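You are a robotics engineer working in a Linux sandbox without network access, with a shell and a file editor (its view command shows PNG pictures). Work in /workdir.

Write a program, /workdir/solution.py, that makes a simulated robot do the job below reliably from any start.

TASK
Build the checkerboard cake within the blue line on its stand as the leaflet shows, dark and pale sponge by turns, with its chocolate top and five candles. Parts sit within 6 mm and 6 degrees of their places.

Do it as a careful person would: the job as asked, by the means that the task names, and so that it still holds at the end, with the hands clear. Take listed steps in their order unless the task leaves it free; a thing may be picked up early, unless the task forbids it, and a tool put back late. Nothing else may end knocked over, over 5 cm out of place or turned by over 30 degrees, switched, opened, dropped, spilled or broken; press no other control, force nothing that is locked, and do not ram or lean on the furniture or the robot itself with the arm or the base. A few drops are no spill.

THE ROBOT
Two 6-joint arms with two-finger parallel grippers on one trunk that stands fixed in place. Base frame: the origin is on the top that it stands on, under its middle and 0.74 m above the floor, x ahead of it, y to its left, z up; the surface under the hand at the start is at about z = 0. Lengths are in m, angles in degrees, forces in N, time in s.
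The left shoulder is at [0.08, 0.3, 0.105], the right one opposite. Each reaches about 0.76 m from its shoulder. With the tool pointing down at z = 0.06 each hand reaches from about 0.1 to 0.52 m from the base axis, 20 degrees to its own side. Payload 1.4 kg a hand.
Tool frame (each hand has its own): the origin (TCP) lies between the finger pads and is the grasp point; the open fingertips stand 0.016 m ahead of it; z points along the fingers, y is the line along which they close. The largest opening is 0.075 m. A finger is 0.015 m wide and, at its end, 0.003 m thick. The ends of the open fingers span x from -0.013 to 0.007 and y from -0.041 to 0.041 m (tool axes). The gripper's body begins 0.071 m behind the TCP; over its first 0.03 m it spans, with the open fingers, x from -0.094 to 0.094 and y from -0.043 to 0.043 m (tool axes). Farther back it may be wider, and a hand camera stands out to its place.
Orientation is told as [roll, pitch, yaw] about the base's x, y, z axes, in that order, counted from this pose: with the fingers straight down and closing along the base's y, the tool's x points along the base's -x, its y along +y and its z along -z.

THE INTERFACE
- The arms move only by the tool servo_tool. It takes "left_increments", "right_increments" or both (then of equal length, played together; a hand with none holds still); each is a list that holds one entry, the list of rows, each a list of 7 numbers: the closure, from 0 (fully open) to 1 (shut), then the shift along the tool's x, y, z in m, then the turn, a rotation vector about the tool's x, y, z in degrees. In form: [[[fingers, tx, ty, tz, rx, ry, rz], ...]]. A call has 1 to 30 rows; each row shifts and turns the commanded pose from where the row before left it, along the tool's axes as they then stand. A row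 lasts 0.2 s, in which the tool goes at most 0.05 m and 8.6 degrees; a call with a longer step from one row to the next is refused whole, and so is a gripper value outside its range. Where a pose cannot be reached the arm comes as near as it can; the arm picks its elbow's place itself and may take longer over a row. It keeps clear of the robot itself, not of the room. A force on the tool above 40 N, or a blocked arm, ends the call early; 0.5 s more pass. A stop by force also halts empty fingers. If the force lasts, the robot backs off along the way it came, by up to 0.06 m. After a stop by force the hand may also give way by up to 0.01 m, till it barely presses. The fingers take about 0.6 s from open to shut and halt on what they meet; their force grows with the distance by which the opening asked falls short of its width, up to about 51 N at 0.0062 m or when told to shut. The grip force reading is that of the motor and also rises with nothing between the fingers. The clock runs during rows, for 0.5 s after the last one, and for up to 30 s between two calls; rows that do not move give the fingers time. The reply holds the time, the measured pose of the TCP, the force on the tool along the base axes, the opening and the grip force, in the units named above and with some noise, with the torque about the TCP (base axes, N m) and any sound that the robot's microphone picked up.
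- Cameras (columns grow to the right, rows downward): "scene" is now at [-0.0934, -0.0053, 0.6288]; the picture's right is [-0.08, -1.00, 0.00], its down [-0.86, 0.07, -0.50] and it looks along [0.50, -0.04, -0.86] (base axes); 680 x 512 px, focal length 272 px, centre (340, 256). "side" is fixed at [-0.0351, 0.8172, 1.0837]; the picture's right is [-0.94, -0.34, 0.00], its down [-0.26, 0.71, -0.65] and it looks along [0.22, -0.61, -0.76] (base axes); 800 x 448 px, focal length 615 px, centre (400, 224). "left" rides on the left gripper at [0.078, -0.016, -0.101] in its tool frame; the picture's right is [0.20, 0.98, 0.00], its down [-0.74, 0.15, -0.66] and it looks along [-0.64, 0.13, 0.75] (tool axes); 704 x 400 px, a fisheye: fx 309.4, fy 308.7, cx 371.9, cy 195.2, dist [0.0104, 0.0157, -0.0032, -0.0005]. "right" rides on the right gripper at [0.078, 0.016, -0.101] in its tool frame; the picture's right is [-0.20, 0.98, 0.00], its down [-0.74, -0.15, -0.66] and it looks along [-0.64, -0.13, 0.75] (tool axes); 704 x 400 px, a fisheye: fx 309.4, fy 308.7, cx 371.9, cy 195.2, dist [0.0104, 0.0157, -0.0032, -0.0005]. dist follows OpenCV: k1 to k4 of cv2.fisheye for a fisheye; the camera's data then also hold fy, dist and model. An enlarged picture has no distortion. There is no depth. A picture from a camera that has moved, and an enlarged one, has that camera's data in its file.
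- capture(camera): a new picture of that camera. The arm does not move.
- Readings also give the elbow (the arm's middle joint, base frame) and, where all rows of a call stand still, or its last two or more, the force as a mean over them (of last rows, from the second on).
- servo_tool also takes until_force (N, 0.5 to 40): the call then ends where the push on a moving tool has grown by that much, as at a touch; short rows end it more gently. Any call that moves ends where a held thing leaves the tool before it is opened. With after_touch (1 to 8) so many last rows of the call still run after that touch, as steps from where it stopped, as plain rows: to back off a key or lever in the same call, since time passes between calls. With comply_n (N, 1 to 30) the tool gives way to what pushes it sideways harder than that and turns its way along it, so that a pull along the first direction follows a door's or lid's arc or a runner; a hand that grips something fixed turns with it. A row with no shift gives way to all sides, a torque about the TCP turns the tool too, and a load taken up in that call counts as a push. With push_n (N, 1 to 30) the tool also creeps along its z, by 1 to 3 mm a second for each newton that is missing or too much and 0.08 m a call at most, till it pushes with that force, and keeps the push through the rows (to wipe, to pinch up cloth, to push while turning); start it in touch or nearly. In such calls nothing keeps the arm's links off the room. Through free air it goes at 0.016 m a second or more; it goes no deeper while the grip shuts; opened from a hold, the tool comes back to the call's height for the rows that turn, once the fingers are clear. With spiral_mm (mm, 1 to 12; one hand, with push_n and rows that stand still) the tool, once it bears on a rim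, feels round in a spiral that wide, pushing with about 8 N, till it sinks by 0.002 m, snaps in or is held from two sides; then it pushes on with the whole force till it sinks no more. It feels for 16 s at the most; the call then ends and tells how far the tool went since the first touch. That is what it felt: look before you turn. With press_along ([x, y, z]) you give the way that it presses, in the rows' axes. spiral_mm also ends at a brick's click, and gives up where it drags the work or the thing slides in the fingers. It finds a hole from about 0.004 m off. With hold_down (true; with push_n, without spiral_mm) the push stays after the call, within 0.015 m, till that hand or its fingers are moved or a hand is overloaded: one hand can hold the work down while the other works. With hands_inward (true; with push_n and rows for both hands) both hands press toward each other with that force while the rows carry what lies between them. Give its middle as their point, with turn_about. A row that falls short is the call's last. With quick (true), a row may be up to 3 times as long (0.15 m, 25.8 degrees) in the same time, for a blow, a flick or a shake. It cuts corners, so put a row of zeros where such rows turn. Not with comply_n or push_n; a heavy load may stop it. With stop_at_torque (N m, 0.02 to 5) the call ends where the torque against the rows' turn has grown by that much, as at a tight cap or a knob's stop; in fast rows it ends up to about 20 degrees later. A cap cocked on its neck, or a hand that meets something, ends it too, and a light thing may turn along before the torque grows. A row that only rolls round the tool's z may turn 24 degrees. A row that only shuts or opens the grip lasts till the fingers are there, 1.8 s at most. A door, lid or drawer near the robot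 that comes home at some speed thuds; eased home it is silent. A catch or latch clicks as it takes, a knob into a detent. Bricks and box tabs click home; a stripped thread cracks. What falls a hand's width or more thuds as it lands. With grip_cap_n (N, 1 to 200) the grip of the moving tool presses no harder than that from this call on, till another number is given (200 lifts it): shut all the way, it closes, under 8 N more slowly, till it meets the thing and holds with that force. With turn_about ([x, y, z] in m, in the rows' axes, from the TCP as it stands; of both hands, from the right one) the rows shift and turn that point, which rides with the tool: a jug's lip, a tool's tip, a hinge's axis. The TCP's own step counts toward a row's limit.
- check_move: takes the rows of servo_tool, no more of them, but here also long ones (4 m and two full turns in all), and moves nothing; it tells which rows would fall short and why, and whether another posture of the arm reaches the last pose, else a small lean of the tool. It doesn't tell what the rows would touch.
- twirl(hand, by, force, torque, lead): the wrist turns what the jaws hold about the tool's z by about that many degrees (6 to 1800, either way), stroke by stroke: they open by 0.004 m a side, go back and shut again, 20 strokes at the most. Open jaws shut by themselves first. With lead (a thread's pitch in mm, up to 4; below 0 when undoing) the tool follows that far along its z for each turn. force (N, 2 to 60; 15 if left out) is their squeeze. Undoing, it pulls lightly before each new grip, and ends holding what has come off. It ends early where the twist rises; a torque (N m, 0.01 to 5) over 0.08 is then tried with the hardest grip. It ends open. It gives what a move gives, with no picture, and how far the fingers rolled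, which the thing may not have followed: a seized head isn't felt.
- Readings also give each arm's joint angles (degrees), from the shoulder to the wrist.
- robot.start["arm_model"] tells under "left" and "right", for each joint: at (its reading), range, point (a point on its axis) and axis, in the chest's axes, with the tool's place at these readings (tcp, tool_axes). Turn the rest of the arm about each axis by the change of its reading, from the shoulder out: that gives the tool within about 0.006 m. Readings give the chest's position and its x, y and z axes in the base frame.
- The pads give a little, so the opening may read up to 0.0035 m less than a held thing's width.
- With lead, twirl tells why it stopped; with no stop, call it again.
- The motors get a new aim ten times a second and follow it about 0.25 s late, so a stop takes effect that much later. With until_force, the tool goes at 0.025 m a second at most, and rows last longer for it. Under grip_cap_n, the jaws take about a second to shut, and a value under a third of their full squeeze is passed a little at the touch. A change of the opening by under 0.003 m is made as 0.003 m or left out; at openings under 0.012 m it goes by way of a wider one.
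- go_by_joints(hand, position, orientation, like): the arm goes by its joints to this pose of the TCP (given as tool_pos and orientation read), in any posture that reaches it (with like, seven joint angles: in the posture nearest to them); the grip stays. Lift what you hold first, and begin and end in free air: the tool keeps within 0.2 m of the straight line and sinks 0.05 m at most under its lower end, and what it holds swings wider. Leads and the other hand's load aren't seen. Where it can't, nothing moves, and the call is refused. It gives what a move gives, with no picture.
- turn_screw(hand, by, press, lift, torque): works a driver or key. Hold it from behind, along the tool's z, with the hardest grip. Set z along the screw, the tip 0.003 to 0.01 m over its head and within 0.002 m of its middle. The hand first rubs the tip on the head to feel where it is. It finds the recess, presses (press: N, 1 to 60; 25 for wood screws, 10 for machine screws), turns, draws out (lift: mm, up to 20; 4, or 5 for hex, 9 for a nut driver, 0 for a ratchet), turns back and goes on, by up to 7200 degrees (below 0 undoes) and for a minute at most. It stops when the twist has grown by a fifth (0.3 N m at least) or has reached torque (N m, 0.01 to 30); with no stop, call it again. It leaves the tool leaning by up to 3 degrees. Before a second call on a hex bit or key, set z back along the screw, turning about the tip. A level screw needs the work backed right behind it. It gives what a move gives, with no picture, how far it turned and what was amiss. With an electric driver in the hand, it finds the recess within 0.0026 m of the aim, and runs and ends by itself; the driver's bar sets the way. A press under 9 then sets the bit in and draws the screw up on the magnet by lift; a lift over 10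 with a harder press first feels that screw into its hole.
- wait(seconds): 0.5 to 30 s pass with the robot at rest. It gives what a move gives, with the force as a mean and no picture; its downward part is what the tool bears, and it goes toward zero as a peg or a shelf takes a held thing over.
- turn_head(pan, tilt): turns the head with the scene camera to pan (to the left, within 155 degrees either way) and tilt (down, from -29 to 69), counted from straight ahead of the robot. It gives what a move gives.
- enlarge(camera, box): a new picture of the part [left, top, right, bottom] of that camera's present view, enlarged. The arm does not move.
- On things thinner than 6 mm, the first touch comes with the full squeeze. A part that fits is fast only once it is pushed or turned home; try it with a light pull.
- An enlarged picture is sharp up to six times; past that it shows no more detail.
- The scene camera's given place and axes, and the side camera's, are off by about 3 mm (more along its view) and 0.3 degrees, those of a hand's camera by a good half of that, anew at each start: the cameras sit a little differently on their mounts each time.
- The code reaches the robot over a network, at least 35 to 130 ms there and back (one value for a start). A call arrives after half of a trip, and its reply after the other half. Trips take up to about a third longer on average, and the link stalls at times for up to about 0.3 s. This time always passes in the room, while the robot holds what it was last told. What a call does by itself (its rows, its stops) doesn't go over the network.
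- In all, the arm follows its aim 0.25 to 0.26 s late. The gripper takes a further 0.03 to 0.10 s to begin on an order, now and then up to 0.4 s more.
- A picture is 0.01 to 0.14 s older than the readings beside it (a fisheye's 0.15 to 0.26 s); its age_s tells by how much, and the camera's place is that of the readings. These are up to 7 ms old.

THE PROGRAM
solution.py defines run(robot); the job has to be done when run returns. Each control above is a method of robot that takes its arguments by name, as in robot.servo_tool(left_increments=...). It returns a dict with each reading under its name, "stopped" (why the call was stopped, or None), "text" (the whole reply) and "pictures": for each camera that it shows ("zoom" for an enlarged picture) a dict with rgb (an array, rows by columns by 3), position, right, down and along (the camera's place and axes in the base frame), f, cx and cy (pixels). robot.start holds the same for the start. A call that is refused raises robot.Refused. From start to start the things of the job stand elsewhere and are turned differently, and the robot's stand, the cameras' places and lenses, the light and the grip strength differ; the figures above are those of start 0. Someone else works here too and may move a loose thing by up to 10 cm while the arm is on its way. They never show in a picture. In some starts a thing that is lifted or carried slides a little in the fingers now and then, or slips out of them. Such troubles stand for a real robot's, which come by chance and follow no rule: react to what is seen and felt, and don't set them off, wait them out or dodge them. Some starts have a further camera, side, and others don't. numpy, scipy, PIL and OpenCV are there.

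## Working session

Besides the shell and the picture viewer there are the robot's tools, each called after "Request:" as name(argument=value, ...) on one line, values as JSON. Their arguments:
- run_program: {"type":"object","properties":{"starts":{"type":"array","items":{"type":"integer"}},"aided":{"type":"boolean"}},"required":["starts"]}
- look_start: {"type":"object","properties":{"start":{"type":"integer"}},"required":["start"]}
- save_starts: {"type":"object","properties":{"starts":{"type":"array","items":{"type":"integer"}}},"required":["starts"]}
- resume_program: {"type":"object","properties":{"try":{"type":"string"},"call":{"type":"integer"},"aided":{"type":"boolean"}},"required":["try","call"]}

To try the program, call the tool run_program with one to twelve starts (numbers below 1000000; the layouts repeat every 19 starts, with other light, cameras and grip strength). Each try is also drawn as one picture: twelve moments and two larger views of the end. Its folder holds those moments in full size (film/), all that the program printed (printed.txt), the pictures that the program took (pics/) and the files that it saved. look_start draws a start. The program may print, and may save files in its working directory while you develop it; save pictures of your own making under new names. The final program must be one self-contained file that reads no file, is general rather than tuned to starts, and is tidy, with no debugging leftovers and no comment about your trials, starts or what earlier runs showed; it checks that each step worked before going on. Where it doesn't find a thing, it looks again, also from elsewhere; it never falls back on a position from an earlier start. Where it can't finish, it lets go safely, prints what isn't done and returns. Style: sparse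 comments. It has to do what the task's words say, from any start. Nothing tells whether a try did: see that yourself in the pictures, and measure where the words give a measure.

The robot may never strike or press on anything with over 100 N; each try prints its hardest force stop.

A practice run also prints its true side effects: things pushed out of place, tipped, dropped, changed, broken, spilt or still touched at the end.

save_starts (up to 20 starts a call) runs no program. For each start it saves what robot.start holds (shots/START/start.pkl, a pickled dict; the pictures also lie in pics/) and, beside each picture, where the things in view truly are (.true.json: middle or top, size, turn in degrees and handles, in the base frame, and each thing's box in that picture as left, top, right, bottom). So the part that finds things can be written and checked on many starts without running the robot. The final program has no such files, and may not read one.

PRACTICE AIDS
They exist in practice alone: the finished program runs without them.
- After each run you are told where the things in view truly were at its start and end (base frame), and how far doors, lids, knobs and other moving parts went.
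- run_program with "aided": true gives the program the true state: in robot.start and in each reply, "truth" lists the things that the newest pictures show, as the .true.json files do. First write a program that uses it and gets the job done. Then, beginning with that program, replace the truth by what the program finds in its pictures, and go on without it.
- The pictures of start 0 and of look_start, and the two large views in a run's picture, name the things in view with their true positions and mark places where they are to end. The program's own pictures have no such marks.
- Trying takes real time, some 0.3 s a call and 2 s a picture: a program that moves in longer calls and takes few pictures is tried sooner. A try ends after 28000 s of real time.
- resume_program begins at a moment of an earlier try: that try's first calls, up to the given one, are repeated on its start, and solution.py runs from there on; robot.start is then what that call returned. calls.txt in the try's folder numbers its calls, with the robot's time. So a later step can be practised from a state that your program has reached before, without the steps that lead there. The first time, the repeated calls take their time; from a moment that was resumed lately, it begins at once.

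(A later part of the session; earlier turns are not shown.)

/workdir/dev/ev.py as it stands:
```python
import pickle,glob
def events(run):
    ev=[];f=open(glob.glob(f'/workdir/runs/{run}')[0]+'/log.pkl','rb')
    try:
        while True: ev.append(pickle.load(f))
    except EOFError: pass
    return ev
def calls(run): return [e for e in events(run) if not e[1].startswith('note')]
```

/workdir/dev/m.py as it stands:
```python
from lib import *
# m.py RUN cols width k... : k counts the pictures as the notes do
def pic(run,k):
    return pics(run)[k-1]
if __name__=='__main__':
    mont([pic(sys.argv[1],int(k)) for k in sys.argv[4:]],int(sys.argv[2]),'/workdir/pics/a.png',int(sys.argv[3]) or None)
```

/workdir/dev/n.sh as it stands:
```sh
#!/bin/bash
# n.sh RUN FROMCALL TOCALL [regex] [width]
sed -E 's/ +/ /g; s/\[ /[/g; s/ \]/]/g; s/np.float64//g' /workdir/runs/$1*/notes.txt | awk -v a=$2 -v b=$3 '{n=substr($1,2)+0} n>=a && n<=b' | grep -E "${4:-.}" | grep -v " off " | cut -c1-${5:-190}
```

Request:
run_program(starts=[1,2,4,9,11,13,17,0,3,5,7,12], aided=true)

```text
start 1: the program ran to its end; ended at 509 s after 280 calls; force stops 0; side effects: none; picture: runs/029_start1/film.png
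truly, at the start (base frame, m): cake stand middle [0.417, -0.07, 0.034], turned -90.0 degrees; chocolate sponge round middle [0.312, -0.23, 0.027], turned -90.0 degrees; small vanilla sponge ring middle [0.224, -0.469, 0.027], turned -146.0 degrees; large chocolate sponge ring middle [0.454, 0.29, 0.027], turned -90.0 degrees; vanilla sponge round middle [0.386, -0.212, 0.027], turned -46.0 degrees; small chocolate sponge ring middle [0.169, -0.298, 0.02], turned 84.0 degrees; large vanilla sponge ring middle [0.29, 0.29, 0.027], turned -90.0 degrees; chocolate sponge round middle [0.464, -0.284, 0.027], turned 1.0 degrees; small vanilla sponge ring middle [0.292, 0.13, 0.027], turned -90.0 degrees; large chocolate sponge ring middle [0.452, 0.125, 0.027], turned -90.0 degrees; chocolate cake top middle [0.442, -0.4, 0.026], turned -90.0 degrees; birthday candle middle [0.244, 0.01, 0.054], turned -90.0 degrees; birthday candle middle [0.244, -0.035, 0.054], turned -90.0 degrees; birthday candle middle [0.244, -0.08, 0.054], turned -90.0 degrees; birthday candle middle [0.244, -0.125, 0.054], turned -90.0 degrees; birthday candle middle [0.244, -0.17, 0.054], turned -90.0 degrees
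truly, at the end (base frame, m): cake stand middle [0.417, -0.07, 0.034], turned -90.0 degrees; chocolate sponge round middle [0.312, -0.23, 0.027], turned -90.0 degrees; small vanilla sponge ring middle [0.224, -0.469, 0.027], turned -146.0 degrees; large chocolate sponge ring middle [0.417, -0.07, 0.067], turned -125.0 degrees; vanilla sponge round middle [0.386, -0.212, 0.027], turned -47.0 degrees; small chocolate sponge ring middle [0.169, -0.298, 0.02], turned 84.0 degrees; large vanilla sponge ring middle [0.416, -0.071, 0.093], turned -125.0 degrees; chocolate sponge round middle [0.417, -0.07, 0.067], turned 49.0 degrees; small vanilla sponge ring middle [0.417, -0.07, 0.067], turned -102.0 degrees; large chocolate sponge ring middle [0.452, 0.125, 0.027], turned -90.0 degrees; chocolate cake top middle [0.442, -0.4, 0.026], turned -90.0 degrees; birthday candle middle [0.244, 0.01, 0.054], turned -90.0 degrees; birthday candle middle [0.244, -0.035, 0.054], turned -90.0 degrees; birthday candle middle [0.244, -0.08, 0.054], turned -90.0 degrees; birthday candle middle [0.244, -0.125, 0.054], turned -90.0 degrees; birthday candle middle [0.244, -0.17, 0.054], turned -90.0 degrees
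4 the fingers are not around the dark small ring
4 the dark small ring is not where it was
4 the dark small ring is not where it was
4 the dark small ring is not where it was
gave up

start 2: the program ran to its end; ended at 1075 s after 655 calls; force stops 0; side effects: none; picture: runs/029_start2/film.png
truly, at the start (base frame, m): cake stand middle [0.416, -0.23, 0.034], turned -90.0 degrees; chocolate sponge round middle [0.31, -0.389, 0.027], turned -90.0 degrees; small vanilla sponge ring middle [0.214, -0.625, 0.027], turned -96.0 degrees; large chocolate sponge ring middle [0.454, 0.13, 0.027], turned -90.0 degrees; vanilla sponge round middle [0.395, -0.389, 0.027], turned -90.0 degrees; small chocolate sponge ring middle [0.221, -0.487, 0.027], turned -84.0 degrees; large vanilla sponge ring middle [0.29, 0.131, 0.027], turned -90.0 degrees; chocolate sponge round middle [0.48, -0.39, 0.027], turned -90.0 degrees; small vanilla sponge ring middle [0.291, -0.029, 0.027], turned -90.0 degrees; large chocolate sponge ring middle [0.451, -0.035, 0.027], turned -90.0 degrees; chocolate cake top middle [0.44, -0.56, 0.026], turned -90.0 degrees; birthday candle middle [0.243, -0.149, 0.054], turned -90.0 degrees; birthday candle middle [0.243, -0.194, 0.054], turned -90.0 degrees; birthday candle middle [0.243, -0.239, 0.054], turned -90.0 degrees; birthday candle middle [0.243, -0.284, 0.054], turned -90.0 degrees; birthday candle middle [0.243, -0.329, 0.054], turned -90.0 degrees
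truly, at the end (base frame, m): cake stand middle [0.416, -0.23, 0.034], turned -90.0 degrees; chocolate sponge round middle [0.415, -0.229, 0.119], turned -31.0 degrees; small vanilla sponge ring middle [0.415, -0.23, 0.119], turned -9.0 degrees; large chocolate sponge ring middle [0.415, -0.23, 0.119], turned -129.0 degrees; vanilla sponge round middle [0.417, -0.233, 0.093], turned -29.0 degrees; small chocolate sponge ring middle [0.417, -0.232, 0.093], turned -23.0 degrees; large vanilla sponge ring middle [0.417, -0.231, 0.093], turned -141.0 degrees; chocolate sponge round middle [0.416, -0.23, 0.067], turned -43.0 degrees; small vanilla sponge ring middle [0.416, -0.23, 0.067], turned -125.0 degrees; large chocolate sponge ring middle [0.416, -0.23, 0.067], turned -118.0 degrees; chocolate cake top middle [0.415, -0.23, 0.144], turned -19.0 degrees; birthday candle middle [0.469, -0.231, 0.172], turned -110.0 degrees; birthday candle middle [0.432, -0.179, 0.172], turned -98.0 degrees; birthday candle middle [0.431, -0.281, 0.172], turned -120.0 degrees; birthday candle middle [0.372, -0.198, 0.172], turned -98.0 degrees; birthday candle middle [0.371, -0.261, 0.172], turned -85.0 degrees
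5 the pale round is not where it was
9 the dark top has not stayed in its place
finished

start 4: the program ran to its end; ended at 275 s after 177 calls; force stops 0; side effects: none; picture: runs/029_start4/film.png
truly, at the start (base frame, m): cake stand middle [0.417, -0.07, 0.034], turned -90.0 degrees; chocolate sponge round middle [0.312, -0.23, 0.027], turned -90.0 degrees; small vanilla sponge ring middle [0.237, -0.458, 0.027], turned 94.0 degrees; large chocolate sponge ring middle [0.454, 0.29, 0.027], turned -90.0 degrees; vanilla sponge round middle [0.409, -0.287, 0.027], turned 93.0 degrees; small chocolate sponge ring middle [0.203, -0.331, 0.025], turned 67.0 degrees; large vanilla sponge ring middle [0.29, 0.29, 0.027], turned -90.0 degrees; chocolate sponge round middle [0.489, -0.249, 0.027], turned 76.0 degrees; small vanilla sponge ring middle [0.292, 0.13, 0.027], turned -90.0 degrees; large chocolate sponge ring middle [0.452, 0.125, 0.027], turned -90.0 degrees; chocolate cake top middle [0.442, -0.4, 0.026], turned -90.0 degrees; birthday candle middle [0.244, 0.01, 0.054], turned -90.0 degrees; birthday candle middle [0.244, -0.035, 0.054], turned -90.0 degrees; birthday candle middle [0.244, -0.08, 0.054], turned -90.0 degrees; birthday candle middle [0.244, -0.125, 0.054], turned -90.0 degrees; birthday candle middle [0.244, -0.17, 0.054], turned -90.0 degrees
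truly, at the end (base frame, m): cake stand middle [0.417, -0.07, 0.034], turned -90.0 degrees; chocolate sponge round middle [0.312, -0.23, 0.027], turned -90.0 degrees; small vanilla sponge ring middle [0.237, -0.458, 0.027], turned 94.0 degrees; large chocolate sponge ring middle [0.415, -0.071, 0.067], turned -124.0 degrees; vanilla sponge round middle [0.409, -0.287, 0.027], turned 93.0 degrees; small chocolate sponge ring middle [0.203, -0.331, 0.025], turned 67.0 degrees; large vanilla sponge ring middle [0.29, 0.29, 0.027], turned -90.0 degrees; chocolate sponge round middle [0.489, -0.249, 0.027], turned 76.0 degrees; small vanilla sponge ring middle [0.292, 0.13, 0.027], turned -90.0 degrees; large chocolate sponge ring middle [0.452, 0.125, 0.027], turned -90.0 degrees; chocolate cake top middle [0.442, -0.4, 0.026], turned -90.0 degrees; birthday candle middle [0.244, 0.01, 0.054], turned -90.0 degrees; birthday candle middle [0.244, -0.035, 0.054], turned -90.0 degrees; birthday candle middle [0.244, -0.08, 0.054], turned -90.0 degrees; birthday candle middle [0.244, -0.125, 0.054], turned -90.0 degrees; birthday candle middle [0.244, -0.17, 0.054], turned -90.0 degrees
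0 the dark large ring has not stayed in its place
0 the stand is nowhere to be seen
0 the stand is nowhere to be seen
0 the stand is nowhere to be seen
gave up

start 9: the program ran to its end; ended at 651 s after 358 calls; force stops 0; side effects: sponge core0 broken; sponge core1 broken; sponge core2 broken; picture: runs/029_start9/film.png
truly, at the start (base frame, m): cake stand middle [0.417, -0.12, 0.034], turned -90.0 degrees; chocolate sponge round middle [0.312, -0.28, 0.027], turned -90.0 degrees; small vanilla sponge ring middle [0.24, -0.515, 0.027], turned 116.0 degrees; large chocolate sponge ring middle [0.454, 0.24, 0.027], turned -90.0 degrees; vanilla sponge round middle [0.386, -0.297, 0.027], turned -128.0 degrees; small chocolate sponge ring middle [0.277, -0.385, 0.027], turned -90.0 degrees; large vanilla sponge ring middle [0.29, 0.24, 0.027], turned -90.0 degrees; chocolate sponge round middle [0.485, -0.301, 0.027], turned 21.0 degrees; small vanilla sponge ring middle [0.292, 0.08, 0.027], turned -90.0 degrees; large chocolate sponge ring middle [0.452, 0.075, 0.027], turned -90.0 degrees; chocolate cake top middle [0.442, -0.45, 0.026], turned -90.0 degrees; birthday candle middle [0.244, -0.04, 0.054], turned -90.0 degrees; birthday candle middle [0.244, -0.085, 0.054], turned -90.0 degrees; birthday candle middle [0.244, -0.13, 0.054], turned -90.0 degrees; birthday candle middle [0.244, -0.175, 0.054], turned -90.0 degrees; birthday candle middle [0.244, -0.22, 0.054], turned -90.0 degrees
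truly, at the end (base frame, m): cake stand middle [0.417, -0.12, 0.034], turned -90.0 degrees; chocolate sponge round middle [0.418, -0.12, 0.133], turned -62.0 degrees; small vanilla sponge ring middle [0.417, -0.12, 0.067], turned -170.0 degrees; large chocolate sponge ring middle [0.418, -0.12, 0.119], turned -114.0 degrees; vanilla sponge round middle [0.417, -0.119, 0.093], turned -92.0 degrees; small chocolate sponge ring middle [0.417, -0.12, 0.093], turned -41.0 degrees; large vanilla sponge ring middle [0.417, -0.12, 0.093], turned -126.0 degrees; chocolate sponge round middle [0.417, -0.119, 0.067], turned 75.0 degrees; small vanilla sponge ring middle [0.419, -0.12, 0.119], turned -124.0 degrees; large chocolate sponge ring middle [0.417, -0.119, 0.067], turned -93.0 degrees; chocolate cake top middle [0.442, -0.45, 0.026], turned -90.0 degrees; birthday candle middle [0.244, -0.04, 0.054], turned -90.0 degrees; birthday candle middle [0.244, -0.085, 0.054], turned -90.0 degrees; birthday candle middle [0.244, -0.13, 0.054], turned -90.0 degrees; birthday candle middle [0.244, -0.175, 0.054], turned -90.0 degrees; birthday candle middle [0.244, -0.22, 0.054], turned -90.0 degrees
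8 the dark round has not stayed in its place
8 no dark round is within reach
8 no dark round is within reach
8 no dark round is within reach
gave up

start 11: the program ran to its end; ended at 590 s after 348 calls; force stops 0; side effects: none; picture: runs/029_start11/film.png
truly, at the start (base frame, m): cake stand middle [0.417, -0.07, 0.034], turned -90.0 degrees; chocolate sponge round middle [0.312, -0.23, 0.027], turned -90.0 degrees; small vanilla sponge ring middle [0.176, -0.435, 0.021], turned 161.0 degrees; large chocolate sponge ring middle [0.454, 0.29, 0.027], turned -90.0 degrees; vanilla sponge round middle [0.381, -0.214, 0.027], turned -26.0 degrees; small chocolate sponge ring middle [0.217, -0.297, 0.027], turned -176.0 degrees; large vanilla sponge ring middle [0.29, 0.29, 0.027], turned -90.0 degrees; chocolate sponge round middle [0.483, -0.259, 0.027], turned 140.0 degrees; small vanilla sponge ring middle [0.292, 0.13, 0.027], turned -90.0 degrees; large chocolate sponge ring middle [0.452, 0.125, 0.027], turned -90.0 degrees; chocolate cake top middle [0.442, -0.4, 0.026], turned -90.0 degrees; birthday candle middle [0.244, 0.01, 0.054], turned -90.0 degrees; birthday candle middle [0.244, -0.035, 0.054], turned -90.0 degrees; birthday candle middle [0.244, -0.08, 0.054], turned -90.0 degrees; birthday candle middle [0.244, -0.125, 0.054], turned -90.0 degrees; birthday candle middle [0.244, -0.17, 0.054], turned -90.0 degrees
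truly, at the end (base frame, m): cake stand middle [0.417, -0.07, 0.034], turned -90.0 degrees; chocolate sponge round middle [0.415, -0.07, 0.067], turned -53.0 degrees; small vanilla sponge ring middle [0.176, -0.435, 0.021], turned 161.0 degrees; large chocolate sponge ring middle [0.415, -0.07, 0.067], turned -122.0 degrees; vanilla sponge round middle [0.417, -0.07, 0.093], turned 7.0 degrees; small chocolate sponge ring middle [0.417, -0.07, 0.093], turned -80.0 degrees; large vanilla sponge ring middle [0.417, -0.07, 0.093], turned -126.0 degrees; chocolate sponge round middle [0.483, -0.259, 0.027], turned 140.0 degrees; small vanilla sponge ring middle [0.415, -0.07, 0.067], turned -102.0 degrees; large chocolate sponge ring middle [0.415, -0.071, 0.119], turned -114.0 degrees; chocolate cake top middle [0.442, -0.4, 0.026], turned -90.0 degrees; birthday candle middle [0.244, 0.01, 0.054], turned -90.0 degrees; birthday candle middle [0.244, -0.035, 0.054], turned -90.0 degrees; birthday candle middle [0.244, -0.08, 0.054], turned -90.0 degrees; birthday candle middle [0.244, -0.125, 0.054], turned -90.0 degrees; birthday candle middle [0.244, -0.17, 0.054], turned -90.0 degrees
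6 the dark large ring has not stayed in its place
6 the stand is nowhere to be seen
6 the stand is nowhere to be seen
6 the stand is nowhere to be seen
gave up

start 13: the program ran to its end; ended at 294 s after 165 calls; force stops 0; side effects: none; picture: runs/029_start13/film.png
truly, at the start (base frame, m): cake stand middle [0.412, -0.056, 0.034], turned -90.0 degrees; chocolate sponge round middle [0.308, -0.217, 0.027], turned -90.0 degrees; small vanilla sponge ring middle [0.275, -0.442, 0.027], turned -90.0 degrees; large chocolate sponge ring middle [0.447, 0.304, 0.027], turned -90.0 degrees; vanilla sponge round middle [0.393, -0.216, 0.027], turned -90.0 degrees; small chocolate sponge ring middle [0.183, -0.316, 0.022], turned -55.0 degrees; large vanilla sponge ring middle [0.283, 0.303, 0.027], turned -90.0 degrees; chocolate sponge round middle [0.467, -0.214, 0.027], turned 28.0 degrees; small vanilla sponge ring middle [0.286, 0.143, 0.027], turned -90.0 degrees; large chocolate sponge ring middle [0.446, 0.139, 0.027], turned -90.0 degrees; chocolate cake top middle [0.439, -0.386, 0.026], turned -90.0 degrees; birthday candle middle [0.239, 0.023, 0.054], turned -90.0 degrees; birthday candle middle [0.239, -0.022, 0.054], turned -90.0 degrees; birthday candle middle [0.239, -0.067, 0.054], turned -90.0 degrees; birthday candle middle [0.24, -0.112, 0.054], turned -90.0 degrees; birthday candle middle [0.24, -0.157, 0.054], turned -90.0 degrees
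truly, at the end (base frame, m): cake stand middle [0.412, -0.056, 0.034], turned -90.0 degrees; chocolate sponge round middle [0.308, -0.217, 0.027], turned -90.0 degrees; small vanilla sponge ring middle [0.275, -0.442, 0.027], turned -90.0 degrees; large chocolate sponge ring middle [0.414, -0.057, 0.067], turned -123.0 degrees; vanilla sponge round middle [0.393, -0.217, 0.027], turned -90.0 degrees; small chocolate sponge ring middle [0.183, -0.316, 0.022], turned -55.0 degrees; large vanilla sponge ring middle [0.413, -0.057, 0.093], turned -150.0 degrees; chocolate sponge round middle [0.412, -0.057, 0.067], turned 64.0 degrees; small vanilla sponge ring middle [0.412, -0.057, 0.067], turned -101.0 degrees; large chocolate sponge ring middle [0.446, 0.139, 0.027], turned -90.0 degrees; chocolate cake top middle [0.439, -0.386, 0.026], turned -90.0 degrees; birthday candle middle [0.239, 0.023, 0.054], turned -90.0 degrees; birthday candle middle [0.239, -0.022, 0.054], turned -90.0 degrees; birthday candle middle [0.239, -0.067, 0.054], turned -90.0 degrees; birthday candle middle [0.24, -0.112, 0.054], turned -90.0 degrees; birthday candle middle [0.24, -0.157, 0.054], turned -90.0 degrees
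4 no dark small ring is within reach
4 no dark small ring is within reach
4 no dark small ring is within reach
gave up

start 17: the program ran to its end; ended at 946 s after 577 calls; force stops 0; side effects: none; picture: runs/029_start17/film.png
truly, at the start (base frame, m): cake stand middle [0.417, -0.27, 0.034], turned -90.0 degrees; chocolate sponge round middle [0.312, -0.43, 0.027], turned -90.0 degrees; small vanilla sponge ring middle [0.146, -0.483, 0.013], turned -25.0 degrees; large chocolate sponge ring middle [0.454, 0.09, 0.027], turned -90.0 degrees; vanilla sponge round middle [0.394, -0.413, 0.027], turned -113.0 degrees; small chocolate sponge ring middle [0.173, -0.635, 0.021], turned -131.0 degrees; large vanilla sponge ring middle [0.29, 0.09, 0.027], turned -90.0 degrees; chocolate sponge round middle [0.482, -0.43, 0.027], turned -90.0 degrees; small vanilla sponge ring middle [0.292, -0.07, 0.027], turned -90.0 degrees; large chocolate sponge ring middle [0.452, -0.075, 0.027], turned -90.0 degrees; chocolate cake top middle [0.442, -0.6, 0.026], turned -90.0 degrees; birthday candle middle [0.244, -0.19, 0.054], turned -90.0 degrees; birthday candle middle [0.244, -0.235, 0.054], turned -90.0 degrees; birthday candle middle [0.244, -0.28, 0.054], turned -90.0 degrees; birthday candle middle [0.244, -0.325, 0.054], turned -90.0 degrees; birthday candle middle [0.244, -0.37, 0.054], turned -90.0 degrees
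truly, at the end (base frame, m): cake stand middle [0.417, -0.27, 0.034], turned -90.0 degrees; chocolate sponge round middle [0.418, -0.271, 0.119], turned -31.0 degrees; small vanilla sponge ring middle [0.418, -0.272, 0.119], turned 48.0 degrees; large chocolate sponge ring middle [0.418, -0.271, 0.119], turned -126.0 degrees; vanilla sponge round middle [0.42, -0.273, 0.093], turned -53.0 degrees; small chocolate sponge ring middle [0.418, -0.272, 0.093], turned -49.0 degrees; large vanilla sponge ring middle [0.418, -0.271, 0.093], turned -153.0 degrees; chocolate sponge round middle [0.415, -0.269, 0.067], turned -43.0 degrees; small vanilla sponge ring middle [0.416, -0.269, 0.067], turned -125.0 degrees; large chocolate sponge ring middle [0.416, -0.27, 0.067], turned -107.0 degrees; chocolate cake top middle [0.416, -0.27, 0.144], turned -19.0 degrees; birthday candle middle [0.47, -0.271, 0.172], turned -95.0 degrees; birthday candle middle [0.432, -0.322, 0.172], turned -61.0 degrees; birthday candle middle [0.372, -0.301, 0.172], turned -108.0 degrees; birthday candle middle [0.373, -0.238, 0.172], turned -23.0 degrees; birthday candle middle [0.433, -0.219, 0.172], turned 0.0 degrees
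9 the dark top is not where it was
finished

start 0: the program ran to its end; ended at 1152 s after 676 calls; force stops 0; side effects: sponge core2 broken; picture: runs/029_start0/film.png
truly, at the start (base frame, m): cake stand middle [0.417, -0.07, 0.034], turned -90.0 degrees; chocolate sponge round middle [0.312, -0.23, 0.027], turned -90.0 degrees; small vanilla sponge ring middle [0.241, -0.476, 0.027], turned 3.0 degrees; large chocolate sponge ring middle [0.454, 0.29, 0.027], turned -90.0 degrees; vanilla sponge round middle [0.397, -0.253, 0.027], turned 139.0 degrees; small chocolate sponge ring middle [0.22, -0.331, 0.027], turned 63.0 degrees; large vanilla sponge ring middle [0.29, 0.29, 0.027], turned -90.0 degrees; chocolate sponge round middle [0.479, -0.214, 0.027], turned 159.0 degrees; small vanilla sponge ring middle [0.292, 0.13, 0.027], turned -90.0 degrees; large chocolate sponge ring middle [0.452, 0.125, 0.027], turned -90.0 degrees; chocolate cake top middle [0.442, -0.4, 0.026], turned -90.0 degrees; birthday candle middle [0.244, 0.01, 0.054], turned -90.0 degrees; birthday candle middle [0.244, -0.035, 0.054], turned -90.0 degrees; birthday candle middle [0.244, -0.08, 0.054], turned -90.0 degrees; birthday candle middle [0.244, -0.125, 0.054], turned -90.0 degrees; birthday candle middle [0.244, -0.17, 0.054], turned -90.0 degrees
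truly, at the end (base frame, m): cake stand middle [0.417, -0.07, 0.034], turned -90.0 degrees; chocolate sponge round middle [0.42, -0.07, 0.119], turned -52.0 degrees; small vanilla sponge ring middle [0.419, -0.069, 0.119], turned 87.0 degrees; large chocolate sponge ring middle [0.416, -0.069, 0.067], turned -126.0 degrees; vanilla sponge round middle [0.416, -0.07, 0.093], turned 175.0 degrees; small chocolate sponge ring middle [0.417, -0.07, 0.093], turned 159.0 degrees; large vanilla sponge ring middle [0.417, -0.07, 0.093], turned -125.0 degrees; chocolate sponge round middle [0.416, -0.067, 0.067], turned -147.0 degrees; small vanilla sponge ring middle [0.416, -0.068, 0.067], turned -102.0 degrees; large chocolate sponge ring middle [0.419, -0.069, 0.119], turned -90.0 degrees; chocolate cake top middle [0.418, -0.07, 0.144], turned -18.0 degrees; birthday candle middle [0.435, -0.018, 0.172], turned -106.0 degrees; birthday candle middle [0.375, -0.038, 0.172], turned -97.0 degrees; birthday candle middle [0.374, -0.102, 0.172], turned -98.0 degrees; birthday candle middle [0.434, -0.122, 0.172], turned -98.0 degrees; birthday candle middle [0.472, -0.07, 0.172], turned -82.0 degrees
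2 the dark round is not where it was
4 the right hand cannot reach its goal
finished

start 3: the program ran to its end; ended at 1412 s after 820 calls; force stops 0; side effects: sponge core0 broken; sponge core2 broken; cake candle2 is still touched; picture: runs/029_start3/film.png
truly, at the start (base frame, m): cake stand middle [0.416, -0.058, 0.034], turned -90.0 degrees; chocolate sponge round middle [0.311, -0.218, 0.027], turned -90.0 degrees; small vanilla sponge ring middle [0.223, -0.454, 0.027], turned -40.0 degrees; large chocolate sponge ring middle [0.453, 0.302, 0.027], turned -90.0 degrees; vanilla sponge round middle [0.373, -0.254, 0.027], turned 6.0 degrees; small chocolate sponge ring middle [0.276, -0.323, 0.027], turned -90.0 degrees; large vanilla sponge ring middle [0.289, 0.302, 0.027], turned -90.0 degrees; chocolate sponge round middle [0.484, -0.262, 0.027], turned -132.0 degrees; small vanilla sponge ring middle [0.291, 0.142, 0.027], turned -90.0 degrees; large chocolate sponge ring middle [0.451, 0.137, 0.027], turned -90.0 degrees; chocolate cake top middle [0.441, -0.388, 0.026], turned -90.0 degrees; birthday candle middle [0.243, 0.022, 0.054], turned -90.0 degrees; birthday candle middle [0.243, -0.023, 0.054], turned -90.0 degrees; birthday candle middle [0.243, -0.068, 0.054], turned -90.0 degrees; birthday candle middle [0.243, -0.113, 0.054], turned -90.0 degrees; birthday candle middle [0.243, -0.158, 0.054], turned -90.0 degrees
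truly, at the end (base frame, m): cake stand middle [0.416, -0.058, 0.034], turned -90.0 degrees; chocolate sponge round middle [0.417, -0.06, 0.067], turned -70.0 degrees; small vanilla sponge ring middle [0.417, -0.06, 0.119], turned 30.0 degrees; large chocolate sponge ring middle [0.417, -0.059, 0.067], turned -121.0 degrees; vanilla sponge round middle [0.416, -0.059, 0.093], turned 42.0 degrees; small chocolate sponge ring middle [0.416, -0.058, 0.093], turned -56.0 degrees; large vanilla sponge ring middle [0.416, -0.057, 0.093], turned -124.0 degrees; chocolate sponge round middle [0.416, -0.06, 0.119], turned -96.0 degrees; small vanilla sponge ring middle [0.417, -0.06, 0.067], turned -103.0 degrees; large chocolate sponge ring middle [0.416, -0.06, 0.119], turned -98.0 degrees; chocolate cake top middle [0.414, -0.044, 0.144], turned -24.0 degrees; birthday candle middle [0.44, -0.19, 0.049], turned -128.0 degrees; birthday candle middle [0.425, 0.079, 0.049], turned -78.0 degrees; birthday candle middle [0.431, -0.002, 0.208], turned -85.0 degrees; birthday candle middle [0.436, 0.005, 0.172], turned -93.0 degrees; birthday candle middle [0.468, -0.051, 0.172], turned -91.0 degrees
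4 the dark small ring is not where it was
10 the candle cannot be lined up
10 the candle has not stayed in its place
11 the candle cannot be put in its place as it is held
11 the cake is not where it was
11 the candle cannot be put in its place as it is held
11 the cake is not where it was
11 the cake is not where it was
gave up

start 5: the program ran to its end; ended at 926 s after 553 calls; force stops 0; side effects: none; picture: runs/029_start5/film.png
truly, at the start (base frame, m): cake stand middle [0.417, -0.27, 0.034], turned -90.0 degrees; chocolate sponge round middle [0.312, -0.43, 0.027], turned -90.0 degrees; small vanilla sponge ring middle [0.254, -0.676, 0.027], turned -161.0 degrees; large chocolate sponge ring middle [0.454, 0.09, 0.027], turned -90.0 degrees; vanilla sponge round middle [0.397, -0.43, 0.027], turned -90.0 degrees; small chocolate sponge ring middle [0.164, -0.53, 0.013], turned 160.0 degrees; large vanilla sponge ring middle [0.29, 0.09, 0.027], turned -90.0 degrees; chocolate sponge round middle [0.482, -0.43, 0.027], turned -90.0 degrees; small vanilla sponge ring middle [0.292, -0.07, 0.027], turned -90.0 degrees; large chocolate sponge ring middle [0.452, -0.075, 0.027], turned -90.0 degrees; chocolate cake top middle [0.442, -0.6, 0.026], turned -90.0 degrees; birthday candle middle [0.244, -0.19, 0.054], turned -90.0 degrees; birthday candle middle [0.244, -0.235, 0.054], turned -90.0 degrees; birthday candle middle [0.244, -0.28, 0.054], turned -90.0 degrees; birthday candle middle [0.244, -0.325, 0.054], turned -90.0 degrees; birthday candle middle [0.244, -0.37, 0.054], turned -90.0 degrees
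truly, at the end (base frame, m): cake stand middle [0.417, -0.27, 0.034], turned -90.0 degrees; chocolate sponge round middle [0.42, -0.271, 0.067], turned -42.0 degrees; small vanilla sponge ring middle [0.42, -0.271, 0.067], turned -89.0 degrees; large chocolate sponge ring middle [0.418, -0.269, 0.119], turned -115.0 degrees; vanilla sponge round middle [0.419, -0.272, 0.093], turned -42.0 degrees; small chocolate sponge ring middle [0.418, -0.272, 0.093], turned -139.0 degrees; large vanilla sponge ring middle [0.417, -0.272, 0.093], turned -140.0 degrees; chocolate sponge round middle [0.417, -0.271, 0.119], turned -55.0 degrees; small vanilla sponge ring middle [0.417, -0.27, 0.119], turned -138.0 degrees; large chocolate sponge ring middle [0.419, -0.271, 0.067], turned -116.0 degrees; chocolate cake top middle [0.416, -0.269, 0.144], turned -18.0 degrees; birthday candle middle [0.47, -0.269, 0.172], turned -85.0 degrees; birthday candle middle [0.433, -0.32, 0.172], turned -132.0 degrees; birthday candle middle [0.372, -0.301, 0.172], turned -110.0 degrees; birthday candle middle [0.373, -0.237, 0.172], turned -84.0 degrees; birthday candle middle [0.433, -0.218, 0.172], turned -74.0 degrees
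finished

start 7: the program ran to its end; ended at 418 s after 223 calls; force stops 0; side effects: sponge core0 broken; sponge small1 is still touched; picture: runs/029_start7/film.png
truly, at the start (base frame, m): cake stand middle [0.417, -0.12, 0.034], turned -90.0 degrees; chocolate sponge round middle [0.312, -0.28, 0.027], turned -90.0 degrees; small vanilla sponge ring middle [0.19, -0.498, 0.023], turned 175.0 degrees; large chocolate sponge ring middle [0.454, 0.24, 0.027], turned -90.0 degrees; vanilla sponge round middle [0.39, -0.287, 0.027], turned 170.0 degrees; small chocolate sponge ring middle [0.19, -0.362, 0.022], turned 140.0 degrees; large vanilla sponge ring middle [0.29, 0.24, 0.027], turned -90.0 degrees; chocolate sponge round middle [0.477, -0.306, 0.027], turned 2.0 degrees; small vanilla sponge ring middle [0.292, 0.08, 0.027], turned -90.0 degrees; large chocolate sponge ring middle [0.452, 0.075, 0.027], turned -90.0 degrees; chocolate cake top middle [0.442, -0.45, 0.026], turned -90.0 degrees; birthday candle middle [0.244, -0.04, 0.054], turned -90.0 degrees; birthday candle middle [0.244, -0.085, 0.054], turned -90.0 degrees; birthday candle middle [0.244, -0.13, 0.054], turned -90.0 degrees; birthday candle middle [0.244, -0.175, 0.054], turned -90.0 degrees; birthday candle middle [0.244, -0.22, 0.054], turned -90.0 degrees
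truly, at the end (base frame, m): cake stand middle [0.417, -0.12, 0.034], turned -90.0 degrees; chocolate sponge round middle [0.416, -0.119, 0.067], turned -50.0 degrees; small vanilla sponge ring middle [0.19, -0.498, 0.023], turned 175.0 degrees; large chocolate sponge ring middle [0.454, 0.24, 0.027], turned -90.0 degrees; vanilla sponge round middle [0.39, -0.287, 0.027], turned 170.0 degrees; small chocolate sponge ring middle [0.189, -0.363, 0.023], turned 141.0 degrees; large vanilla sponge ring middle [0.418, -0.121, 0.093], turned -125.0 degrees; chocolate sponge round middle [0.477, -0.306, 0.027], turned 2.0 degrees; small vanilla sponge ring middle [0.416, -0.12, 0.067], turned -124.0 degrees; large chocolate sponge ring middle [0.416, -0.12, 0.067], turned -95.0 degrees; chocolate cake top middle [0.442, -0.45, 0.026], turned -90.0 degrees; birthday candle middle [0.244, -0.04, 0.054], turned -90.0 degrees; birthday candle middle [0.244, -0.085, 0.054], turned -90.0 degrees; birthday candle middle [0.244, -0.13, 0.054], turned -90.0 degrees; birthday candle middle [0.244, -0.175, 0.054], turned -90.0 degrees; birthday candle middle [0.244, -0.22, 0.054], turned -90.0 degrees
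4 the fingers are not around the dark small ring
4 the fingers are not around the dark small ring
4 the fingers are not around the dark small ring
gave up

start 12: the program ran to its end; ended at 1786 s after 971 calls; force stops 0; side effects: none; picture: runs/029_start12/film.png
truly, at the start (base frame, m): cake stand middle [0.417, -0.07, 0.034], turned -90.0 degrees; chocolate sponge round middle [0.312, -0.23, 0.027], turned -90.0 degrees; small vanilla sponge ring middle [0.191, -0.464, 0.023], turned 146.0 degrees; large chocolate sponge ring middle [0.454, 0.29, 0.027], turned -90.0 degrees; vanilla sponge round middle [0.414, -0.208, 0.027], turned 101.0 degrees; small chocolate sponge ring middle [0.206, -0.309, 0.026], turned 88.0 degrees; large vanilla sponge ring middle [0.29, 0.29, 0.027], turned -90.0 degrees; chocolate sponge round middle [0.487, -0.277, 0.027], turned -2.0 degrees; small vanilla sponge ring middle [0.292, 0.13, 0.027], turned -90.0 degrees; large chocolate sponge ring middle [0.452, 0.125, 0.027], turned -90.0 degrees; chocolate cake top middle [0.442, -0.4, 0.026], turned -90.0 degrees; birthday candle middle [0.244, 0.01, 0.054], turned -90.0 degrees; birthday candle middle [0.244, -0.035, 0.054], turned -90.0 degrees; birthday candle middle [0.244, -0.08, 0.054], turned -90.0 degrees; birthday candle middle [0.244, -0.125, 0.054], turned -90.0 degrees; birthday candle middle [0.244, -0.17, 0.054], turned -90.0 degrees
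truly, at the end (base frame, m): cake stand middle [0.417, -0.07, 0.034], turned -90.0 degrees; chocolate sponge round middle [0.419, -0.068, 0.119], turned -55.0 degrees; small vanilla sponge ring middle [0.42, -0.068, 0.119], turned -83.0 degrees; large chocolate sponge ring middle [0.42, -0.069, 0.119], turned -151.0 degrees; vanilla sponge round middle [0.417, -0.072, 0.093], turned 89.0 degrees; small chocolate sponge ring middle [0.418, -0.072, 0.093], turned 123.0 degrees; large vanilla sponge ring middle [0.418, -0.07, 0.093], turned -124.0 degrees; chocolate sponge round middle [0.418, -0.072, 0.067], turned 42.0 degrees; small vanilla sponge ring middle [0.418, -0.07, 0.067], turned -103.0 degrees; large chocolate sponge ring middle [0.418, -0.069, 0.067], turned -127.0 degrees; chocolate cake top middle [0.431, -0.064, 0.144], turned -19.0 degrees; birthday candle middle [0.448, -0.012, 0.172], turned -154.0 degrees; birthday candle middle [0.439, -0.199, 0.049], turned -120.0 degrees; birthday candle middle [0.484, -0.064, 0.172], turned -108.0 degrees; birthday candle middle [0.288, -0.106, 0.018], turned -18.0 degrees; birthday candle middle [0.317, -0.143, 0.037], turned -81.0 degrees
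11 the candle cannot be lined up
11 the candle cannot be put in its place as it is held
11 the candle cannot be lined up
11 the candle cannot be put in its place as it is held
11 the candle cannot be lined up
12 the candle cannot be lined up
12 the fingers are not around the candle
12 the fingers are not around the candle
gave up
```

```bash
cd /workdir; ls runs/029_start1; dev/n.sh 029_start1/ 0 999 "PLAN|TROUBLE|locate|TEXT|calibrated" | tail -22; dev/n.sh 029_start7 0 999 "PLAN|TROUBLE|locate|TEXT|calibrated" | tail -16
```

```text
calls.txt
film
film.png
log.pkl
notes.txt
pics
printed.txt
solution.py
c140 p59 locate pale large ring 0.96 129.73 [0.5 0.3 -0.2] [0.4 -0.6] [0.1 0.1 0.1] | true [290. 240. 27.] t0 miss [6.9 -1.4 6.3]
c159 p65 [1201s cpu 26] PLAN dark small ring right 5.58 lean 4.0 [0.3 -0.4 0.]
c163 p67 locate dark small ring 0.94 156.6 [3.5 -4.7 -4.6] [-10.5 0.5] [0.1 0.1 0.2] | true [189. -362. 22.] t12 miss [-1.1 -9. 3.7]
c166 p68 locate dark small ring 0.95 148.0 [1. 0.4 -0.1] [-10.5 0.4] [0.1 0.1 0.2] | true [189. -362. 22.] t12 miss [-0. -8.7 3.6]
c169 p69 locate dark small ring 0.93 113.92 [-0.8 -3.3 -1.6] [-12.2 -1.6] [0.1 0.1 0.2] | true [189. -363. 23.] t14 miss [-1.2 -11.4 0.9]
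c169 p69 TROUBLE the fingers are not around the dark small ring
c185 p75 [1325s cpu 39] PLAN dark small ring right 6.28 lean 8.0 [0.3 -0.4 0.]
c189 p77 locate dark small ring 0.9 141.08 [7.3 -3.9 -2.5] [-10.9 1.3] [0.1 0.1 0.2] | true [189. -362. 22.] t12 miss [2.4 -8.3 5.8]
c191 p78 locate dark small ring 0.87 131.13 [0.7 -0.1 0.1] [-11. 1.4] [0.1 0.1 0.2] | true [189. -362. 22.] t12 miss [3. -8.4 5.9]
c196 p79 locate dark small ring 0.72 95.59 [2.3 1.4 -3.1] [-8.8 1.8] [0.1 0.1 0.2] | true [190. -362. 22.] t10 miss [4.8 -6.8 2.8]
c196 p79 TROUBLE the fingers are not around the dark small ring
c212 p85 [1459s cpu 52] PLAN dark small ring right 8.55 lean 4.0 [0.3 -0.4 0.]
c216 p87 locate dark small ring 0.95 151.39 [3.6 -4.4 -4.3] [-10.5 0.5] [0.1 0.1 0.2] | true [190. -362. 22.] t12 miss [-1.9 -9.1 3.9]
c220 p88 locate dark small ring 0.92 141.38 [0.7 -0.1 -0.1] [-10.6 0.5] [0.1 0.1 0.2] | true [190. -362. 22.] t12 miss [-1.2 -9.2 3.8]
c223 p89 locate dark small ring 0.89 114.0 [-0.6 -3.1 -2.2] [-12.4 -2.] [0.1 0.2 0.2] | true [189. -363. 23.] t14 miss [-1.2 -11.9 0.6]
c223 p89 TROUBLE the fingers are not around the dark small ringsed: can't read /workdir/runs/029_start1/*/notes.txt: No such file or directory
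```

```bash
cd /workdir; sed -E 's/ +/ /g' runs/029_start7/notes.txt | awk '{n=substr($1,2)+0} n>=159 && n<=169' | cut -c1-200; cat > dev/jt.py <<'EOF'
from ev import *
import sys,numpy as np
np.set_printoptions(precision=1,suppress=True,linewidth=200)
for e in calls(sys.argv[1]):
    if int(sys.argv[2])<=e[0]<=int(sys.argv[3]) and e[1]=='servo_tool':
        s='left' if 'left_increments' in e[2] else 'right'; r=e[3]
        print(e[0],s,len(e[2][s+'_increments'][0]),np.array(r[s+'_tool_pos'])*1e3,np.array(r[s+'_joint angles']),'F',np.array(r[s+'_force']),'w%.1f g%.1f'%(r[s+'_width']*1e3,r[s+'_grip_force']),r.get('stopped') or '')
EOF
cd dev; python3 jt.py 029_start7 159 169; python3 m.py 029_start7 3 520 66 67 68 69; cd ..;  sed -E 's/ +/ /g' runs/029_start1/notes.txt | grep -A14 "PLAN dark small" | cut -c1-200 | head -40
```

```text
c159 p65 cake 0.7 51.06 [-2.7 -0.7 -1. ] [-0. 0.1] [0.2 0.2 1.1] | true [ 417. -120. 34.] t0 miss [ 5.7 -6.1 0.1]
c159 p65 seat 0.87 125.09 [ 0.5 -1. 0.3] 0.35 [100.] | true [ 418. -121. 93.] t0 miss [ 5.3 -5.9 0.4]
c159 p65 [1201s cpu 26] PLAN dark small ring right 5.58 lean 4.0 [ 0.3 -0.4 0. ]
c162 p66 stand 0.91 272.49 [ 417.1 -127.1 59.9] | true [ 417. -120. 34.] t0 miss [ 0.2 -7.2 5.9]
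c163 p67 locate dark small ring 0.94 156.6 [ 3.5 -4.7 -4.6] [-10.5 0.5] [0.1 0.1 0.2] | true [ 189. -362. 22.] t12 miss [-1.1 -9. 3.7]
c164 p67 off [ 2.7 -2.5 2.3] [ 0. -0.3 -0.4 -0.3 0.2 -0.3] [-0.2 0.4 -0. 0.8 -0.1 0.2]
c165 p67 off [ 1.3 -1.7 0.6] [ 0.1 -0.1 -0.1 -0.4 -0. 0.1] [-0.2 0.2 -0.2 0.6 0. 0.1]
c166 p68 locate dark small ring 0.95 148.0 [ 1. 0.4 -0.1] [-10.5 0.4] [0.1 0.1 0.2] | true [ 189. -362. 22.] t12 miss [-0. -8.7 3.6]
c167 p68 off [0.3 2. 2.8] [ 0.3 -0.4 -0.3 0.9 0.3 -0.1] [-0.1 0.2 -0.3 0.4 0. 0.1]
c168 p68 off [0.4 1. 1.2] [-0.1 0.1 -0.2 0.4 0.4 -0.1] [ 0.1 -0.1 -0.5 0.9 0.2 0.1]
c169 p69 locate dark small ring 0.93 113.92 [-0.8 -3.3 -1.6] [-12.2 -1.6] [0.1 0.1 0.2] | true [ 189. -363. 23.] t14 miss [ -1.2 -11.4 0.9]
c169 p69 TROUBLE the fingers are not around the dark small ring
160 right 21 [ 181.5 -362.7   76.2] [-57.8 -29.6   0.  140.   66.6  75.1  38.9] F [ 0.5 -1.   0.6] w13.3 g0.0 
164 right 12 [ 189.  -364.7   59.3] [-54.6 -27.5   0.  142.6  61.3  76.6  42.7] F [0.4 0.1 1.2] w13.3 g0.1 
165 right 11 [ 187.6 -363.8   57.6] [-54.6 -27.3   0.  142.9  61.3  76.7  42.3] F [-0.2  0.2 -0.4] w13.3 g0.1 
167 right 14 [ 191.9 -359.8   34.4] [-52.7 -24.8   0.  147.2  54.9  76.5  44.3] F [-0.8  0.2  1.3] w13.3 g0.2 
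168 right 11 [ 192.  -360.8   32.9] [-53.1 -24.4   0.  147.4  54.5  76.3  44.2] F [-0.3  0.1  2.7] w13.3 g0.0 
c160 p66 [1130s cpu 23] PLAN dark small ring left 5.78 lean 40.0 None
c163 p67 stand 0.88 259.18 [412.5 -71. 54.6] | true [417. -70. 34.] t0 miss [-4.5 -1. 0.6]
c164 p68 locate dark small ring 0.97 128.23 [ 4.1 -6. 9.5] [-8.3 1. ] [0.1 0.2 0.2] | true [ 169. -298. 20.] t9 miss [-1.7 -3.3 12.4]
c165 p68 off [ 1.4 -4.1 38.1] [ 0.2 -0.3 -7.3 5.7 -0.3 0.1] [ 0.1 0.8 -0.3 0.8 0.2 0. ]
c166 p68 off [ 1. -2.7 25.9] [ 0.2 -0.3 -4.7 3.9 -0.3 0.3] [ 0.2 0.7 -2.5 2.5 0.1 0.1]
c167 p68 off [ 1.1 -1.3 19.8] [ 0.1 -0. -4.1 3.6 0.1 -0.2] [ 0.3 0.5 -2.5 2.5 -0.1 0.3]
c168 p68 off [ 2.6 -1.5 20.8] [ 0.1 0.1 -4.6 3.9 0.4 0.1] [ 0.3 0.4 -2.5 2.5 -0. 0.2]
c169 p69 locate dark small ring 0.96 117.75 [ 0.1 -0.1 0. ] [-8.3 1. ] [0.1 0.2 0.1] | true [ 169. -298. 20.] t9 miss [-1.6 -3.4 12.4]
c170 p69 off [-0.8 -1. 31.1] [-0.2 -0.8 -5.2 5.6 0.7 0.4] [ 0.4 0.5 -2.5 2.5 0.2 0.3]
c171 p69 off [-0.8 -0.9 31.1] [-0.2 -0.9 -5.2 5.6 0.7 0.4] [ 0.3 0. -2.5 2.5 0.6 0.5]
c172 p69 off [-0.8 -0.9 31.1] [-0.2 -0.9 -5.2 5.6 0.7 0.4] [ 0.1 -0.5 -2.5 2.5 1. 0.8]
c173 p69 off [-0.8 -0.9 31.1] [-0.2 -0.9 -5.2 5.6 0.7 0.4] [-0. -1. -2.5 2.5 1.4 1. ]
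c174 p70 locate dark small ring 0.96 92.0 [ 0.6 -0.4 -0.1] [-8.4 1.2] [0.1 0.2 0.1] | true [ 169. -298. 20.] t9 miss [-1. -3.8 12.3]
c174 p70 TROUBLE the fingers are not around the dark small ring
c179 p71 stand 0.17 4.72 [414.4 -69.8 54.4] | true [417. -70. 34.] t0 miss [-2.7 0.2 0.4]
--
c213 p83 [1299s cpu 39] PLAN dark small ring left 8.8 lean 40.0 None
c217 p84 stand 0.69 89.22 [411.2 -71. 55.8] | true [417. -70. 34.] t0 miss [-5.7 -1. 1.8]
c218 p85 locate dark small ring 0.0 0 [0. 0. 0.] [-8.8 -0.1] [1000. 1000. 1000.] | true [ 169. -298. 20.] t9 miss [-6.1 2.7 3.1]
c218 p85 TROUBLE the dark small ring is not where it was
c222 p86 stand 0.84 116.92 [411.6 -70.7 55.7] | true [417. -70. 34.] t0 miss [-5.3 -0.7 1.7]
c224 p87 cake 0.82 107.0 [-2.2 0.2 1.9] [-0.1 -0.3] [0.9 0.3 1.4] | true [417. -70. 34.] t0 miss [-6.1 -0.6 1.9]
c224 p87 last 0.75 24.0 [-0. -0.1 -0. ] rel [-1.4 -0.7 26. ] -0.0 [0.2 0.1 0. ] | true [416. -71. 93.] t0 miss [-6.6 -0.6 1.9]
c224 p87 seat 0.0 0 [0. 0. 0.] 0.0 [100. 100.] | true [ 169. -298. 20.] t9 miss [242.1 226.4 73. ]
c224 p87 review pale large ring 1.0
c226 p88 candle? [ 239.5 -170.9 19. ] 0.93 0.75 86.63
c226 p88 candle? [241. -80.9 19. ] 0.93 0.8 89.49
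c226 p88 candle? [ 241. -125.9 19. ] 0.92 0.79 87.99
c226 p88 candle? [241. 10.6 19. ] 0.9 0.71 82.93
c226 p88 survey 0 3 32.0
c228 p89 candle? [241. 6.1 19. ] 0.96 0.8 94.22
--
c244 p94 [1414s cpu 56] PLAN dark small ring left 9.02 lean 40.0 None
c248 p95 stand 0.93 84.35 [414. -71.3 52.4] | true [417. -70. 34.] t0 miss [-3. -1.2 -1.6]
c249 p96 locate dark small ring 0.0 0 [0. 0. 0.] [-8.9 -0.3] [1000. 1000. 1000.] | true [ 169. -298. 20.] t9 miss [-6.3 2.7 3.4]
c249 p96 TROUBLE the dark small ring is not where it was
c253 p97 stand 0.88 168.98 [412.3 -70.9 54.7] | true [417. -70. 34.] t0 miss [-4.6 -0.9 0.7]
c255 p98 cake 0.92 176.96 [-1.6 0.1 1.1] [-0. -0.] [0.4 0.1 0.5] | true [417. -70. 34.] t0 miss [-5.6 -0.8 1.1]
c255 p98 last 0.92 76.0 [-0. -0. 0.] rel [-1.4 -0.7 26. ] -0.0 [0.1 0.1 0. ] | true [416. -71. 93.] t0 miss [-6.1 -0.6 1.1]
c255 p98 seat 0.0 0.0 [0. 0. 0.] 0.0 [98.9 18. ] | true [ 169. -298. 20.] t9 miss [241.8 226.3 73. ]
```

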